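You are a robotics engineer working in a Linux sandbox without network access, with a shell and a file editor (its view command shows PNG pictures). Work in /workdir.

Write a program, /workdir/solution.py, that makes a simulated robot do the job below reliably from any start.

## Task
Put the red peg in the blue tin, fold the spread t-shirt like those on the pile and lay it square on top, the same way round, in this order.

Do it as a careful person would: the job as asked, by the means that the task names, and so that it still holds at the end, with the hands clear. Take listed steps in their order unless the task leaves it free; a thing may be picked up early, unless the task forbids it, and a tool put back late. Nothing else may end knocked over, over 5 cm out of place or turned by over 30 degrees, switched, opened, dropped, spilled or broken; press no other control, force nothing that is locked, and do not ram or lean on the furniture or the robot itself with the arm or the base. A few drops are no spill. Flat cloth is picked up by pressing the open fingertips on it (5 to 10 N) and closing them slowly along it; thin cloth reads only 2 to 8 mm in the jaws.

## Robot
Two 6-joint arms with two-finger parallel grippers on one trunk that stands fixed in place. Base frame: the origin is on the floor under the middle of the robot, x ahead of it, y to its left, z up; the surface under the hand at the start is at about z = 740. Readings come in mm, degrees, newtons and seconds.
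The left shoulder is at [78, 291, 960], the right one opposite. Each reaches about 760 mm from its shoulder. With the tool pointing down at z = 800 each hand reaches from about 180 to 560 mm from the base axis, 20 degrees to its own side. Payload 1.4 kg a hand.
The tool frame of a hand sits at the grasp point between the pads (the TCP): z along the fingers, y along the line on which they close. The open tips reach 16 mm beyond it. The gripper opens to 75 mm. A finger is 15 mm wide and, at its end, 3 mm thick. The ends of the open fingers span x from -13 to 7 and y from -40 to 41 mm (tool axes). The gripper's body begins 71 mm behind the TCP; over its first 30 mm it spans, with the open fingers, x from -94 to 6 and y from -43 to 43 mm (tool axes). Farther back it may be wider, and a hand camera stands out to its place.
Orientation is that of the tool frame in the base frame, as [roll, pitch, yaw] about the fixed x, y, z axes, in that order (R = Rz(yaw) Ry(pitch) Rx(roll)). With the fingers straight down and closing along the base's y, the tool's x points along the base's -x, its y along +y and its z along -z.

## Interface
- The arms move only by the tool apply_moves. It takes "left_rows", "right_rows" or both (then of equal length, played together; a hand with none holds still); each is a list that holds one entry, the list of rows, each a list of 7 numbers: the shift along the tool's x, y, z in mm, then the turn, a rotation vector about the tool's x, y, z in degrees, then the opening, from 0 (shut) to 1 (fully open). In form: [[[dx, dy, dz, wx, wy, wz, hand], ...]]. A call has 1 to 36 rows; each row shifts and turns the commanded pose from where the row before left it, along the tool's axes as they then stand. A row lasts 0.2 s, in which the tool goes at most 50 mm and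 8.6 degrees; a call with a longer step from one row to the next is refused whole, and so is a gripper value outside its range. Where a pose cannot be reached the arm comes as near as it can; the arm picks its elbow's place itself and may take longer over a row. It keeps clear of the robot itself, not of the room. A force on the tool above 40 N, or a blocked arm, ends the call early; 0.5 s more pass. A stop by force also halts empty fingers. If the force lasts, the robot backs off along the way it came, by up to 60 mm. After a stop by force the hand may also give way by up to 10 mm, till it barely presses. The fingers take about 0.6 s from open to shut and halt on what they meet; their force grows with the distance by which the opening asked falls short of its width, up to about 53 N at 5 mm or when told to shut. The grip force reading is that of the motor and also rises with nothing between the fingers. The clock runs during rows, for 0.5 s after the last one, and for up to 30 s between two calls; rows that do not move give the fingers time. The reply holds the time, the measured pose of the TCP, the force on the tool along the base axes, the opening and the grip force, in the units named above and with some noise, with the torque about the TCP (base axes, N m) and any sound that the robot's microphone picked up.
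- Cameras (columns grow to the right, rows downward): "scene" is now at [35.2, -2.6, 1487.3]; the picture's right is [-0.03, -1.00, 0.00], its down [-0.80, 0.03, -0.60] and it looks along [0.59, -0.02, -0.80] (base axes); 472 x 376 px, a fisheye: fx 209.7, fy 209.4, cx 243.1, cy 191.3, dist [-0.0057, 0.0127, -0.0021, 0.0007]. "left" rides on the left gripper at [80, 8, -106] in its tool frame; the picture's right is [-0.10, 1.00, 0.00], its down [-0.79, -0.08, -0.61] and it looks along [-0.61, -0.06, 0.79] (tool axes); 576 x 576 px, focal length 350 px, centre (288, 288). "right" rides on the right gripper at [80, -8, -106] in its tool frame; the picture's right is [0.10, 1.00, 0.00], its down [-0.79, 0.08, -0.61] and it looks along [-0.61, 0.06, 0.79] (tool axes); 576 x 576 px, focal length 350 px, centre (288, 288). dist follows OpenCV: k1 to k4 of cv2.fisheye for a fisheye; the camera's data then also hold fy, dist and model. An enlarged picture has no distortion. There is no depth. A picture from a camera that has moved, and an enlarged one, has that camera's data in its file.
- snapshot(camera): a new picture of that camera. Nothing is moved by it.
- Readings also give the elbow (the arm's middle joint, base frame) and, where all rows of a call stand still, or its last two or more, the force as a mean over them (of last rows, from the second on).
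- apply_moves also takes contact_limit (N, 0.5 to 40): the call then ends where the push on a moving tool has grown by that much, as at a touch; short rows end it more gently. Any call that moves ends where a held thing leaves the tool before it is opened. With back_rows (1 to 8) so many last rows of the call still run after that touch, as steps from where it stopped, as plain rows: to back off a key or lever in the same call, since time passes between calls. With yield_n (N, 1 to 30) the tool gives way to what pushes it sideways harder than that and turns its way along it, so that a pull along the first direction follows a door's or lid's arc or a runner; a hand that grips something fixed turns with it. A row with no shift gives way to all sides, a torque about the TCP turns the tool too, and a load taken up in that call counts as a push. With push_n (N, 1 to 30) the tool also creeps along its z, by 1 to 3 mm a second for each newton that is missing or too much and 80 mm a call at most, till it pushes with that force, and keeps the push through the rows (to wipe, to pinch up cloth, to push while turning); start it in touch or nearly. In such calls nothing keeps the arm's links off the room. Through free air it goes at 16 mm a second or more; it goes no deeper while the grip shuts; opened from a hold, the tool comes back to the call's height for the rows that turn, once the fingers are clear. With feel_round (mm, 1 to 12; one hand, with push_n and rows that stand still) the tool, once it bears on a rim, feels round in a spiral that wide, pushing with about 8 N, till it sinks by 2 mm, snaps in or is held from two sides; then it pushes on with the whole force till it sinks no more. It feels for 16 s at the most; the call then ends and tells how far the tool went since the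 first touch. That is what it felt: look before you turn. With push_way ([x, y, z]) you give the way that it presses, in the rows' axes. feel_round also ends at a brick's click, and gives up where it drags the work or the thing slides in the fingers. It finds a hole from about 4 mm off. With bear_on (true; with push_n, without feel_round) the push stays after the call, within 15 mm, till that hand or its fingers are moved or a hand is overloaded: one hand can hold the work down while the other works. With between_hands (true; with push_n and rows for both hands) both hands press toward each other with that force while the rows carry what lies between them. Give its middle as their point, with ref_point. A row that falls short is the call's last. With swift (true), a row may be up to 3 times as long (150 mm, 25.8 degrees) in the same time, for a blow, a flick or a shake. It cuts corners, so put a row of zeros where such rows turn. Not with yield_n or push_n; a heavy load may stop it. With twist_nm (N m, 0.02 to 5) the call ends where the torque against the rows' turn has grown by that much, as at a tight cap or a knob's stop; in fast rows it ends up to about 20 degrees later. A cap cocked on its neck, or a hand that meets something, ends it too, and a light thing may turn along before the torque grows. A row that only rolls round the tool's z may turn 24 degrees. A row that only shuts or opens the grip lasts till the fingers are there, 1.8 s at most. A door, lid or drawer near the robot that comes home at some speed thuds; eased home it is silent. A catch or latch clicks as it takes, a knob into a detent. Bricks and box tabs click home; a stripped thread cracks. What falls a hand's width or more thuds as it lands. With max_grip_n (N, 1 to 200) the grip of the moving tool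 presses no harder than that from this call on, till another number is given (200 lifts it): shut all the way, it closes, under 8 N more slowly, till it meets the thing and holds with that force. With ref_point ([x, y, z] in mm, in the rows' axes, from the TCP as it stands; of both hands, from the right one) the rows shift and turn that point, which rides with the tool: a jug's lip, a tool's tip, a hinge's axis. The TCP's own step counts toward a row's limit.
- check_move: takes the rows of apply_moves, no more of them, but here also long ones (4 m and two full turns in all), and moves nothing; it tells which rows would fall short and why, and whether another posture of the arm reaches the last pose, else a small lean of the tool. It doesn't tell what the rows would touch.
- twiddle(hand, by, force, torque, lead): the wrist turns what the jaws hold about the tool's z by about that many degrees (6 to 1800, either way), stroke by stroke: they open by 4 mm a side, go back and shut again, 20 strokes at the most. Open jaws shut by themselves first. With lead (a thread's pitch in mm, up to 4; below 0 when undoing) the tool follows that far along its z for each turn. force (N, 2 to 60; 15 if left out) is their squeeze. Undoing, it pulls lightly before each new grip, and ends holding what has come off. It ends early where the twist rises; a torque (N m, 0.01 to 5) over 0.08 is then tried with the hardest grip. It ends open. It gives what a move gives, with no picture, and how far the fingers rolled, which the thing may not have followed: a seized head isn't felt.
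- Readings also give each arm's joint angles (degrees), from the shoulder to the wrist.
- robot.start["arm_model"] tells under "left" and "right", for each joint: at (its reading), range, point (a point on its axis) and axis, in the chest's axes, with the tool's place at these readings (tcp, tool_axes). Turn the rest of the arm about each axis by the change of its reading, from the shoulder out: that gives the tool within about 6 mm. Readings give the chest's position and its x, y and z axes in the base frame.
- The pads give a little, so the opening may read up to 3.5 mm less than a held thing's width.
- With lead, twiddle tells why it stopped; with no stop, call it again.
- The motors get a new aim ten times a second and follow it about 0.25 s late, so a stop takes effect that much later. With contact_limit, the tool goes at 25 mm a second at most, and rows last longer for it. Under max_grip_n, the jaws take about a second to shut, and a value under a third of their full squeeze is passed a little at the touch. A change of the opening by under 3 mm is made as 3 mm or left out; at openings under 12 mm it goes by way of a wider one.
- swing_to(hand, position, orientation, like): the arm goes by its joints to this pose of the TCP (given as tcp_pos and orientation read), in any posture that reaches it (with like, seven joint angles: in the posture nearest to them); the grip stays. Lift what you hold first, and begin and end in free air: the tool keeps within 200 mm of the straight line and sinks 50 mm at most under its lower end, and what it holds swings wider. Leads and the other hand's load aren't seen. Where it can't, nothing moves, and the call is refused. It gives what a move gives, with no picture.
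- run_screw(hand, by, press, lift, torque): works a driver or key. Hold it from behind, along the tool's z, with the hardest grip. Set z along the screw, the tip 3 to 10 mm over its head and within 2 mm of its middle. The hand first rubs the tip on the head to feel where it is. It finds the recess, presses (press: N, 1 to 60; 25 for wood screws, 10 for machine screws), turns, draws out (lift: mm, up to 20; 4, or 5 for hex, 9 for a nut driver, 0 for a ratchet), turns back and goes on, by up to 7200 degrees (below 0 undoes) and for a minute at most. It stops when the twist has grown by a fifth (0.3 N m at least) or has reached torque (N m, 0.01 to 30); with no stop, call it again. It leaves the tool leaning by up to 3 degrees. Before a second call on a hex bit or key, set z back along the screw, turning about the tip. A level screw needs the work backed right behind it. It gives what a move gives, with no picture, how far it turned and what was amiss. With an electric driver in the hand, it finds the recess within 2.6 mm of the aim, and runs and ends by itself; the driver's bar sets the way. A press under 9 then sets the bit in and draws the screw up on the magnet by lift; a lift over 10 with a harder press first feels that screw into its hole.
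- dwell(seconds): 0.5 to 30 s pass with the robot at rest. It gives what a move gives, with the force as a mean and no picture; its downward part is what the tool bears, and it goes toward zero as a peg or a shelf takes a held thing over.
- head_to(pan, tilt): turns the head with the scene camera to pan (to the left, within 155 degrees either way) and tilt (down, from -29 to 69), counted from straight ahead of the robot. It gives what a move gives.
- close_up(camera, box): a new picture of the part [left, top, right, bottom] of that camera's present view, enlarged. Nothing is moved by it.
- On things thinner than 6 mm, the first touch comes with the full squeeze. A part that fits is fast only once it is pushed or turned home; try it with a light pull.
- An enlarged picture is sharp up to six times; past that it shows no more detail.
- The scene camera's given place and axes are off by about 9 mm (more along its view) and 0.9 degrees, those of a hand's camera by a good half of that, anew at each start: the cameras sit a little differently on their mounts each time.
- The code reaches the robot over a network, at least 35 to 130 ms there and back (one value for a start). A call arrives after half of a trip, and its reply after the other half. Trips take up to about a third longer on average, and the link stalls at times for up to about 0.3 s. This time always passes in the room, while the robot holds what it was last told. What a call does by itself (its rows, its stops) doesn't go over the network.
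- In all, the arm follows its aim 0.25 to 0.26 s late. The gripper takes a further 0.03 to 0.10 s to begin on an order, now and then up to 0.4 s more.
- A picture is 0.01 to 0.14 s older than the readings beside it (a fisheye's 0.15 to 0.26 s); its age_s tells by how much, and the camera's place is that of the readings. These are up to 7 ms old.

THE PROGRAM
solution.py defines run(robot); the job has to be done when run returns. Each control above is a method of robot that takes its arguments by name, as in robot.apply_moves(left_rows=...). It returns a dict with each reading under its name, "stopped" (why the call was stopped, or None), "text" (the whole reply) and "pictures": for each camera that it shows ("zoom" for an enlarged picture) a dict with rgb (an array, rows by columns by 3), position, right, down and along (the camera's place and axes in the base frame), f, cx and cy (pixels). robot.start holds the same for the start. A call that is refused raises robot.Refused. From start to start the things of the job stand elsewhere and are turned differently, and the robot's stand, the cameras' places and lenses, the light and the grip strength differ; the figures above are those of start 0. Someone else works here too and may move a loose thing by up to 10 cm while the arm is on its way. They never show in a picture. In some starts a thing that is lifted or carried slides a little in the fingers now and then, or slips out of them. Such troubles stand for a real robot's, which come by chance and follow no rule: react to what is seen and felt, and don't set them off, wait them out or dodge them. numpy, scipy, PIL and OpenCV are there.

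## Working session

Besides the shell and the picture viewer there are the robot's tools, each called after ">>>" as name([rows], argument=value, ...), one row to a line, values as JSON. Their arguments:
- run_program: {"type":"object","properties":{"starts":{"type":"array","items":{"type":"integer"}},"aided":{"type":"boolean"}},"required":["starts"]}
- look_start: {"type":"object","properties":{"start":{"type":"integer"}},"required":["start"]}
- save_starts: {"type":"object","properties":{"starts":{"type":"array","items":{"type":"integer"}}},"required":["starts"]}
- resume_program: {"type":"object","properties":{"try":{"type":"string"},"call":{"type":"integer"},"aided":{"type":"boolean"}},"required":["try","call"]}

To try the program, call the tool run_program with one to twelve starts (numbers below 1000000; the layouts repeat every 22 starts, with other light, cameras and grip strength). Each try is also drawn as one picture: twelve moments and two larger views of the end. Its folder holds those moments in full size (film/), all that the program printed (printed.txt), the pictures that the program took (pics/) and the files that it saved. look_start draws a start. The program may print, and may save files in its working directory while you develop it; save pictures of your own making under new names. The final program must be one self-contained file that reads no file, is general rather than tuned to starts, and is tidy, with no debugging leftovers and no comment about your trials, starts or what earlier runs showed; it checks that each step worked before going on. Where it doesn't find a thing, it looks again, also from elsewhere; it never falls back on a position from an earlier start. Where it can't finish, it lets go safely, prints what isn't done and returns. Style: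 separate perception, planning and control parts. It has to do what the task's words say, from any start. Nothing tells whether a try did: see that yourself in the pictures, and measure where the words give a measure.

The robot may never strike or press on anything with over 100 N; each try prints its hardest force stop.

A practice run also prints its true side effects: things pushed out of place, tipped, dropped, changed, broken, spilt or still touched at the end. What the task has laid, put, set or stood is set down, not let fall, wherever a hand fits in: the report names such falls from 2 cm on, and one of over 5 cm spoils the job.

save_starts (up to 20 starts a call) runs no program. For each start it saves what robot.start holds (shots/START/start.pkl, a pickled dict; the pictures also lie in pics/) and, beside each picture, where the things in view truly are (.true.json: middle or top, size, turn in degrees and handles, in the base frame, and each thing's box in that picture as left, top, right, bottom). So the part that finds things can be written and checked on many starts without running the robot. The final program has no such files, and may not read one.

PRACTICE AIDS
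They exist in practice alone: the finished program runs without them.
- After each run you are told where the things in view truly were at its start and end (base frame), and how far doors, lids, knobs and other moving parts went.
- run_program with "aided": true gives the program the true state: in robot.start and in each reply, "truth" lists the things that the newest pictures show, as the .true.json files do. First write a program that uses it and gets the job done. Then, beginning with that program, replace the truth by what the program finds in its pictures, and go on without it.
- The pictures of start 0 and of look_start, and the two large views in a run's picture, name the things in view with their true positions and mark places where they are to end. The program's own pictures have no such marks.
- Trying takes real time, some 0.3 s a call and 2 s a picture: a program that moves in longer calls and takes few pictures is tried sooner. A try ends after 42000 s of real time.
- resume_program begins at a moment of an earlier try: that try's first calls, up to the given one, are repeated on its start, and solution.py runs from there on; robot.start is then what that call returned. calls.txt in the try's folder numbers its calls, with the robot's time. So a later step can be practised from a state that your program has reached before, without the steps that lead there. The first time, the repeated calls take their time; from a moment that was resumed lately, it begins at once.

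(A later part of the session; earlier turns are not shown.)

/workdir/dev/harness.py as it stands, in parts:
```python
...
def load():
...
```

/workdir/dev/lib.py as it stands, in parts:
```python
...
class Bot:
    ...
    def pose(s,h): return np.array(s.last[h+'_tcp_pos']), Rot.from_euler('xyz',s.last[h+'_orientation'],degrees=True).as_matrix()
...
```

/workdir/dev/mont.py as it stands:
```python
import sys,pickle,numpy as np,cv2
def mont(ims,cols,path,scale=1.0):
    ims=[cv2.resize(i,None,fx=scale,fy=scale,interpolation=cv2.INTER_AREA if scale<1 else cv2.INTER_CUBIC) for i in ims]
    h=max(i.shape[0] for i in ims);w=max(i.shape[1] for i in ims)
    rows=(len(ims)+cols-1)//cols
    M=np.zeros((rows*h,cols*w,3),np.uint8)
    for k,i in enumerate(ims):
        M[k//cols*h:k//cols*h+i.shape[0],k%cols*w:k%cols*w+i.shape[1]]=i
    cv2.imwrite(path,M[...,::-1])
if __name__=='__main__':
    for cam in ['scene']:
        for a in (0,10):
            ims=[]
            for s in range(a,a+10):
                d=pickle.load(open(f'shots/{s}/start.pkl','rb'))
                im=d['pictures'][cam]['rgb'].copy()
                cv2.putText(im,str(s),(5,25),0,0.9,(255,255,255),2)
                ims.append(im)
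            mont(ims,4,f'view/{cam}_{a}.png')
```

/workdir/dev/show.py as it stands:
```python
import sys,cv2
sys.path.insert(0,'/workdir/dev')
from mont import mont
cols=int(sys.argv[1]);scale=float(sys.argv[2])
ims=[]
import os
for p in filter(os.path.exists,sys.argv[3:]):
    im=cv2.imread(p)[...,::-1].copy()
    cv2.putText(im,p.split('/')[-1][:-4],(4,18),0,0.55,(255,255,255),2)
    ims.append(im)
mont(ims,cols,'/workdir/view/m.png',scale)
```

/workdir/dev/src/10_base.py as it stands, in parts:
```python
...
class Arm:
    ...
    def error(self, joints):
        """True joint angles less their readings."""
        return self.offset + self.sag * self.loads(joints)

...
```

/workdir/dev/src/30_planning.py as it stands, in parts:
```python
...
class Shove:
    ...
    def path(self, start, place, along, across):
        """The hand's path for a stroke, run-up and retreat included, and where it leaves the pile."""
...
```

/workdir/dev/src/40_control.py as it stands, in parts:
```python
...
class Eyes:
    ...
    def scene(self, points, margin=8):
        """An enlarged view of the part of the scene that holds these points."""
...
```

>>> run_program(starts=[286,287,289,292,294,295,297,299,302,303], aided=true)

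```text
start 286: the program ran to its end; ended at 351 s after 224 calls; force stops 0; side effects: shirt pile was pushed out of place; picture: runs/025_start286/film.png
truly, at the start (base frame, mm): red peg middle [444.0, 122.0, 748.0], turned 6.0 degrees; blue tin inside top [420.0, 232.0, 744.0], turned -24.0 degrees; yellow t-shirt middle [501.0, -139.0, 742.0], its own corners (two of the hem, then the upper outer ends) [[253.0, 2.0, 742.0], [288.0, -329.0, 742.0], [642.0, -378.0, 743.0], [589.0, 124.0, 743.0]], the middle of its top edge [703.0, -118.0, 742.0], 100% lying open; blue tin middle [420.0, 232.0, 763.0], turned -114.0 degrees
truly, at the end (base frame, mm): red peg middle [418.0, 229.0, 752.0], turned -7.0 degrees; blue tin inside top [420.0, 232.0, 744.0], turned -24.0 degrees; yellow t-shirt middle [404.0, -229.0, 793.0], its own corners (two of the hem, then the upper outer ends) [[498.0, -195.0, 790.0], [444.0, -234.0, 783.0], [424.0, -210.0, 783.0], [439.0, -263.0, 790.0]], the middle of its top edge [520.0, -255.0, 783.0], 31% lying open; blue tin middle [420.0, 232.0, 763.0], turned -114.0 degrees; folded yellow t-shirt middle [418.0, -238.0, 771.0], turned -105.0 degrees; folded yellow t-shirt middle [426.0, -246.0, 750.0], turned -107.0 degrees

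start 287: the program ran to its end; ended at 411 s after 255 calls; force stops 0; side effects: shirt pile was pushed out of place; picture: runs/025_start287/film.png
truly, at the start (base frame, mm): red peg middle [498.0, 79.0, 748.0], turned -12.0 degrees; blue tin inside top [555.0, 174.0, 744.0], turned -8.0 degrees; yellow t-shirt middle [501.0, -189.0, 742.0], its own corners (two of the hem, then the upper outer ends) [[253.0, -48.0, 742.0], [288.0, -379.0, 742.0], [642.0, -428.0, 743.0], [589.0, 74.0, 743.0]], the middle of its top edge [703.0, -168.0, 742.0], 100% lying open; blue tin middle [555.0, 174.0, 763.0], turned -98.0 degrees
truly, at the end (base frame, mm): red peg middle [555.0, 172.0, 752.0], turned -15.0 degrees; blue tin inside top [555.0, 174.0, 744.0], turned -8.0 degrees; yellow t-shirt middle [443.0, -272.0, 793.0], its own corners (two of the hem, then the upper outer ends) [[554.0, -265.0, 783.0], [508.0, -285.0, 783.0], [446.0, -255.0, 783.0], [443.0, -302.0, 791.0]], the middle of its top edge [559.0, -286.0, 789.0], 30% lying open; blue tin middle [555.0, 174.0, 763.0], turned -98.0 degrees; medium clay pot middle [360.0, 710.0, 1141.0], turned 0.0 degrees; folded yellow t-shirt middle [452.0, -274.0, 771.0], turned -103.0 degrees; folded yellow t-shirt middle [463.0, -282.0, 750.0], turned -104.0 degrees

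start 289: the program ran to its end; ended at 354 s after 226 calls; force stops 0; side effects: shirt pile was pushed out of place; picture: runs/025_start289/film.png
truly, at the start (base frame, mm): red peg middle [303.0, 119.0, 748.0], turned -51.0 degrees; blue tin inside top [471.0, 271.0, 744.0], turned 35.0 degrees; yellow t-shirt middle [451.0, -139.0, 742.0], its own corners (two of the hem, then the upper outer ends) [[203.0, 2.0, 742.0], [238.0, -329.0, 742.0], [592.0, -378.0, 743.0], [539.0, 124.0, 743.0]], the middle of its top edge [653.0, -118.0, 742.0], 100% lying open; blue tin middle [471.0, 271.0, 763.0], turned -55.0 degrees
truly, at the end (base frame, mm): red peg middle [468.0, 271.0, 752.0], turned -3.0 degrees; blue tin inside top [471.0, 271.0, 744.0], turned 35.0 degrees; yellow t-shirt middle [371.0, -277.0, 794.0], its own corners (two of the hem, then the upper outer ends) [[490.0, -297.0, 783.0], [436.0, -301.0, 783.0], [373.0, -255.0, 783.0], [372.0, -313.0, 801.0]], the middle of its top edge [471.0, -320.0, 787.0], 29% lying open; blue tin middle [471.0, 271.0, 763.0], turned -55.0 degrees; folded yellow t-shirt middle [382.0, -281.0, 771.0], turned -117.0 degrees; folded yellow t-shirt middle [387.0, -286.0, 750.0], turned -119.0 degrees

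start 292: the program ran to its end; ended at 345 s after 222 calls; force stops 0; side effects: shirt pile was pushed out of place; picture: runs/025_start292/film.png
truly, at the start (base frame, mm): red peg middle [404.0, 158.0, 748.0], turned 6.0 degrees; blue tin inside top [362.0, 278.0, 744.0], turned -30.0 degrees; yellow t-shirt middle [501.0, -89.0, 742.0], its own corners (two of the hem, then the upper outer ends) [[253.0, 52.0, 742.0], [288.0, -279.0, 742.0], [642.0, -328.0, 743.0], [589.0, 174.0, 743.0]], the middle of its top edge [703.0, -68.0, 742.0], 100% lying open; blue tin middle [362.0, 278.0, 763.0], turned -120.0 degrees; folded yellow t-shirt middle [397.0, -425.0, 771.0], turned -98.0 degrees; folded yellow t-shirt middle [406.0, -441.0, 750.0], turned -100.0 degrees
truly, at the end (base frame, mm): red peg middle [356.0, 276.0, 752.0], turned -5.0 degrees; blue tin inside top [362.0, 278.0, 744.0], turned -30.0 degrees; yellow t-shirt middle [426.0, -263.0, 793.0], its own corners (two of the hem, then the upper outer ends) [[528.0, -249.0, 783.0], [489.0, -299.0, 783.0], [449.0, -254.0, 783.0], [435.0, -272.0, 801.0]], the middle of its top edge [542.0, -280.0, 782.0], 32% lying open; blue tin middle [362.0, 278.0, 763.0], turned -120.0 degrees; folded yellow t-shirt middle [426.0, -268.0, 771.0], turned -105.0 degrees; folded yellow t-shirt middle [434.0, -278.0, 750.0], turned -107.0 degrees

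start 294: the program ran to its end; ended at 415 s after 244 calls; force stops 0; side effects: shirt pile was pushed out of place; picture: runs/025_start294/film.png
truly, at the start (base frame, mm): red peg middle [457.0, 43.0, 748.0], turned -9.0 degrees; yellow t-shirt middle [551.0, -189.0, 742.0], its own corners (two of the hem, then the upper outer ends) [[303.0, -48.0, 742.0], [338.0, -379.0, 742.0], [692.0, -428.0, 743.0], [639.0, 74.0, 743.0]], the middle of its top edge [753.0, -168.0, 742.0], 100% lying open; blue tin middle [542.0, 226.0, 763.0], turned -111.0 degrees
truly, at the end (base frame, mm): red peg middle [541.0, 225.0, 752.0], turned -9.0 degrees; blue tin inside top [542.0, 226.0, 744.0], turned -21.0 degrees; yellow t-shirt middle [474.0, -255.0, 792.0], its own corners (two of the hem, then the upper outer ends) [[573.0, -213.0, 783.0], [554.0, -296.0, 783.0], [483.0, -259.0, 783.0], [501.0, -282.0, 786.0]], the middle of its top edge [585.0, -238.0, 783.0], 32% lying open; blue tin middle [542.0, 226.0, 763.0], turned -111.0 degrees; medium clay pot middle [410.0, 710.0, 1141.0], turned 0.0 degrees

start 295: the program ran to its end; ended at 356 s after 221 calls; force stops 0; side effects: shirt pile was pushed out of place; picture: runs/025_start295/film.png
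truly, at the start (base frame, mm): red peg middle [550.0, 253.0, 748.0], turned 13.0 degrees; blue tin inside top [340.0, 268.0, 744.0], turned -1.0 degrees; yellow t-shirt middle [501.0, -39.0, 742.0], its own corners (two of the hem, then the upper outer ends) [[253.0, 102.0, 742.0], [288.0, -229.0, 742.0], [642.0, -278.0, 743.0], [589.0, 224.0, 743.0]], the middle of its top edge [703.0, -18.0, 742.0], 100% lying open; blue tin middle [340.0, 268.0, 763.0], turned -91.0 degrees; folded yellow t-shirt middle [407.0, -396.0, 771.0], turned -77.0 degrees; folded yellow t-shirt middle [420.0, -395.0, 750.0], turned -80.0 degrees
truly, at the end (base frame, mm): red peg middle [343.0, 266.0, 752.0], turned -6.0 degrees; blue tin inside top [340.0, 268.0, 744.0], turned -1.0 degrees; yellow t-shirt middle [408.0, -259.0, 795.0], its own corners (two of the hem, then the upper outer ends) [[527.0, -244.0, 783.0], [478.0, -287.0, 783.0], [429.0, -237.0, 783.0], [406.0, -285.0, 796.0]], the middle of its top edge [516.0, -299.0, 785.0], 29% lying open; blue tin middle [340.0, 268.0, 763.0], turned -91.0 degrees; folded yellow t-shirt middle [407.0, -263.0, 771.0], turned -113.0 degrees; folded yellow t-shirt middle [413.0, -269.0, 750.0], turned -115.0 degrees

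start 297: the program ran to its end; ended at 370 s after 227 calls; force stops 0; side effects: shirt pile was pushed out of place; picture: runs/025_start297/film.png
truly, at the start (base frame, mm): red peg middle [443.0, -4.0, 748.0], turned 4.0 degrees; blue tin inside top [513.0, 126.0, 744.0], turned -59.0 degrees; yellow t-shirt middle [551.0, -239.0, 742.0], its own corners (two of the hem, then the upper outer ends) [[303.0, -98.0, 742.0], [338.0, -429.0, 742.0], [692.0, -478.0, 743.0], [639.0, 24.0, 743.0]], the middle of its top edge [753.0, -218.0, 742.0], 100% lying open; blue tin middle [513.0, 126.0, 763.0], turned -149.0 degrees; folded yellow t-shirt middle [469.0, -583.0, 771.0], turned -112.0 degrees; folded yellow t-shirt middle [474.0, -590.0, 750.0], turned -115.0 degrees
truly, at the end (base frame, mm): red peg middle [512.0, 125.0, 752.0], turned -22.0 degrees; blue tin inside top [513.0, 126.0, 744.0], turned -59.0 degrees; yellow t-shirt middle [455.0, -297.0, 793.0], its own corners (two of the hem, then the upper outer ends) [[564.0, -267.0, 783.0], [522.0, -315.0, 783.0], [473.0, -281.0, 783.0], [484.0, -328.0, 792.0]], the middle of its top edge [571.0, -303.0, 783.0], 31% lying open; medium clay pot middle [410.0, 660.0, 1141.0], turned 0.0 degrees; blue tin middle [513.0, 126.0, 763.0], turned -149.0 degrees; folded yellow t-shirt middle [458.0, -305.0, 771.0], turned -96.0 degrees; folded yellow t-shirt middle [468.0, -315.0, 750.0], turned -98.0 degrees

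start 299: the program ran to its end; ended at 356 s after 223 calls; force stops 0; side effects: shirt pile was pushed out of place; picture: runs/025_start299/film.png
truly, at the start (base frame, mm): red peg middle [329.0, 74.0, 748.0], turned 1.0 degrees; blue tin inside top [595.0, 268.0, 744.0], turned -19.0 degrees; yellow t-shirt middle [501.0, -139.0, 742.0], its own corners (two of the hem, then the upper outer ends) [[253.0, 2.0, 742.0], [288.0, -329.0, 742.0], [642.0, -378.0, 743.0], [589.0, 124.0, 743.0]], the middle of its top edge [703.0, -118.0, 742.0], 100% lying open; blue tin middle [595.0, 268.0, 763.0], turned -109.0 degrees
truly, at the end (base frame, mm): red peg middle [591.0, 265.0, 752.0], turned 0.0 degrees; blue tin inside top [595.0, 268.0, 744.0], turned -19.0 degrees; yellow t-shirt middle [435.0, -251.0, 794.0], its own corners (two of the hem, then the upper outer ends) [[542.0, -253.0, 783.0], [487.0, -271.0, 783.0], [453.0, -239.0, 783.0], [448.0, -282.0, 793.0]], the middle of its top edge [552.0, -279.0, 782.0], 30% lying open; blue tin middle [595.0, 268.0, 763.0], turned -109.0 degrees; folded yellow t-shirt middle [439.0, -258.0, 771.0], turned -107.0 degrees; folded yellow t-shirt middle [446.0, -265.0, 750.0], turned -109.0 degrees

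start 302: the program ran to its end; ended at 508 s after 298 calls; force stops 0; side effects: shirt pile was pushed out of place; picture: runs/025_start302/film.png
truly, at the start (base frame, mm): red peg middle [341.0, 29.0, 748.0], turned -34.0 degrees; yellow t-shirt middle [501.0, -189.0, 742.0], its own corners (two of the hem, then the upper outer ends) [[253.0, -48.0, 742.0], [288.0, -379.0, 742.0], [642.0, -428.0, 743.0], [589.0, 74.0, 743.0]], the middle of its top edge [703.0, -168.0, 742.0], 100% lying open; blue tin middle [567.0, 178.0, 763.0], turned -75.0 degrees
truly, at the end (base frame, mm): red peg middle [561.0, 183.0, 752.0], turned -16.0 degrees; blue tin inside top [566.0, 178.0, 744.0], turned 15.0 degrees; yellow t-shirt middle [482.0, 3.0, 747.0], its own corners (two of the hem, then the upper outer ends) [[648.0, -84.0, 741.0], [331.0, -80.0, 742.0], [288.0, -3.0, 741.0], [650.0, 3.0, 741.0]], the middle of its top edge [484.0, -114.0, 742.0], 53% lying open; blue tin middle [566.0, 178.0, 763.0], turned -75.0 degrees; medium clay pot middle [360.0, 710.0, 1141.0], turned 0.0 degrees; folded yellow t-shirt middle [480.0, -360.0, 750.0], turned -68.0 degrees; folded yellow t-shirt middle [531.0, -547.0, 750.0], turned -69.0 degrees
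FAILED Trouble('the pile does not slide to its place')

start 303: the program ran to its end; ended at 377 s after 235 calls; force stops 0; side effects: shirt pile was pushed out of place; picture: runs/025_start303/film.png
truly, at the start (base frame, mm): red peg middle [473.0, -33.0, 748.0], turned -41.0 degrees; blue tin inside top [501.0, 151.0, 744.0], turned -16.0 degrees; yellow t-shirt middle [551.0, -239.0, 742.0], its own corners (two of the hem, then the upper outer ends) [[303.0, -98.0, 742.0], [338.0, -429.0, 742.0], [692.0, -478.0, 743.0], [639.0, 24.0, 743.0]], the middle of its top edge [753.0, -218.0, 742.0], 100% lying open; blue tin middle [501.0, 151.0, 763.0], turned -106.0 degrees; folded yellow t-shirt middle [496.0, -610.0, 771.0], turned -79.0 degrees; folded yellow t-shirt middle [510.0, -609.0, 750.0], turned -81.0 degrees
truly, at the end (base frame, mm): red peg middle [501.0, 151.0, 752.0], turned -16.0 degrees; blue tin inside top [501.0, 151.0, 744.0], turned -16.0 degrees; yellow t-shirt middle [440.0, -291.0, 793.0], its own corners (two of the hem, then the upper outer ends) [[545.0, -248.0, 783.0], [497.0, -311.0, 783.0], [458.0, -280.0, 783.0], [455.0, -306.0, 798.0]], the middle of its top edge [558.0, -279.0, 782.0], 32% lying open; blue tin middle [501.0, 151.0, 763.0], turned -106.0 degrees; medium clay pot middle [410.0, 660.0, 1141.0], turned 0.0 degrees; folded yellow t-shirt middle [443.0, -298.0, 771.0], turned -94.0 degrees; folded yellow t-shirt middle [451.0, -308.0, 750.0], turned -95.0 degrees; large clay pot middle [-22.0, 660.0, 870.0], turned 0.0 degrees
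```

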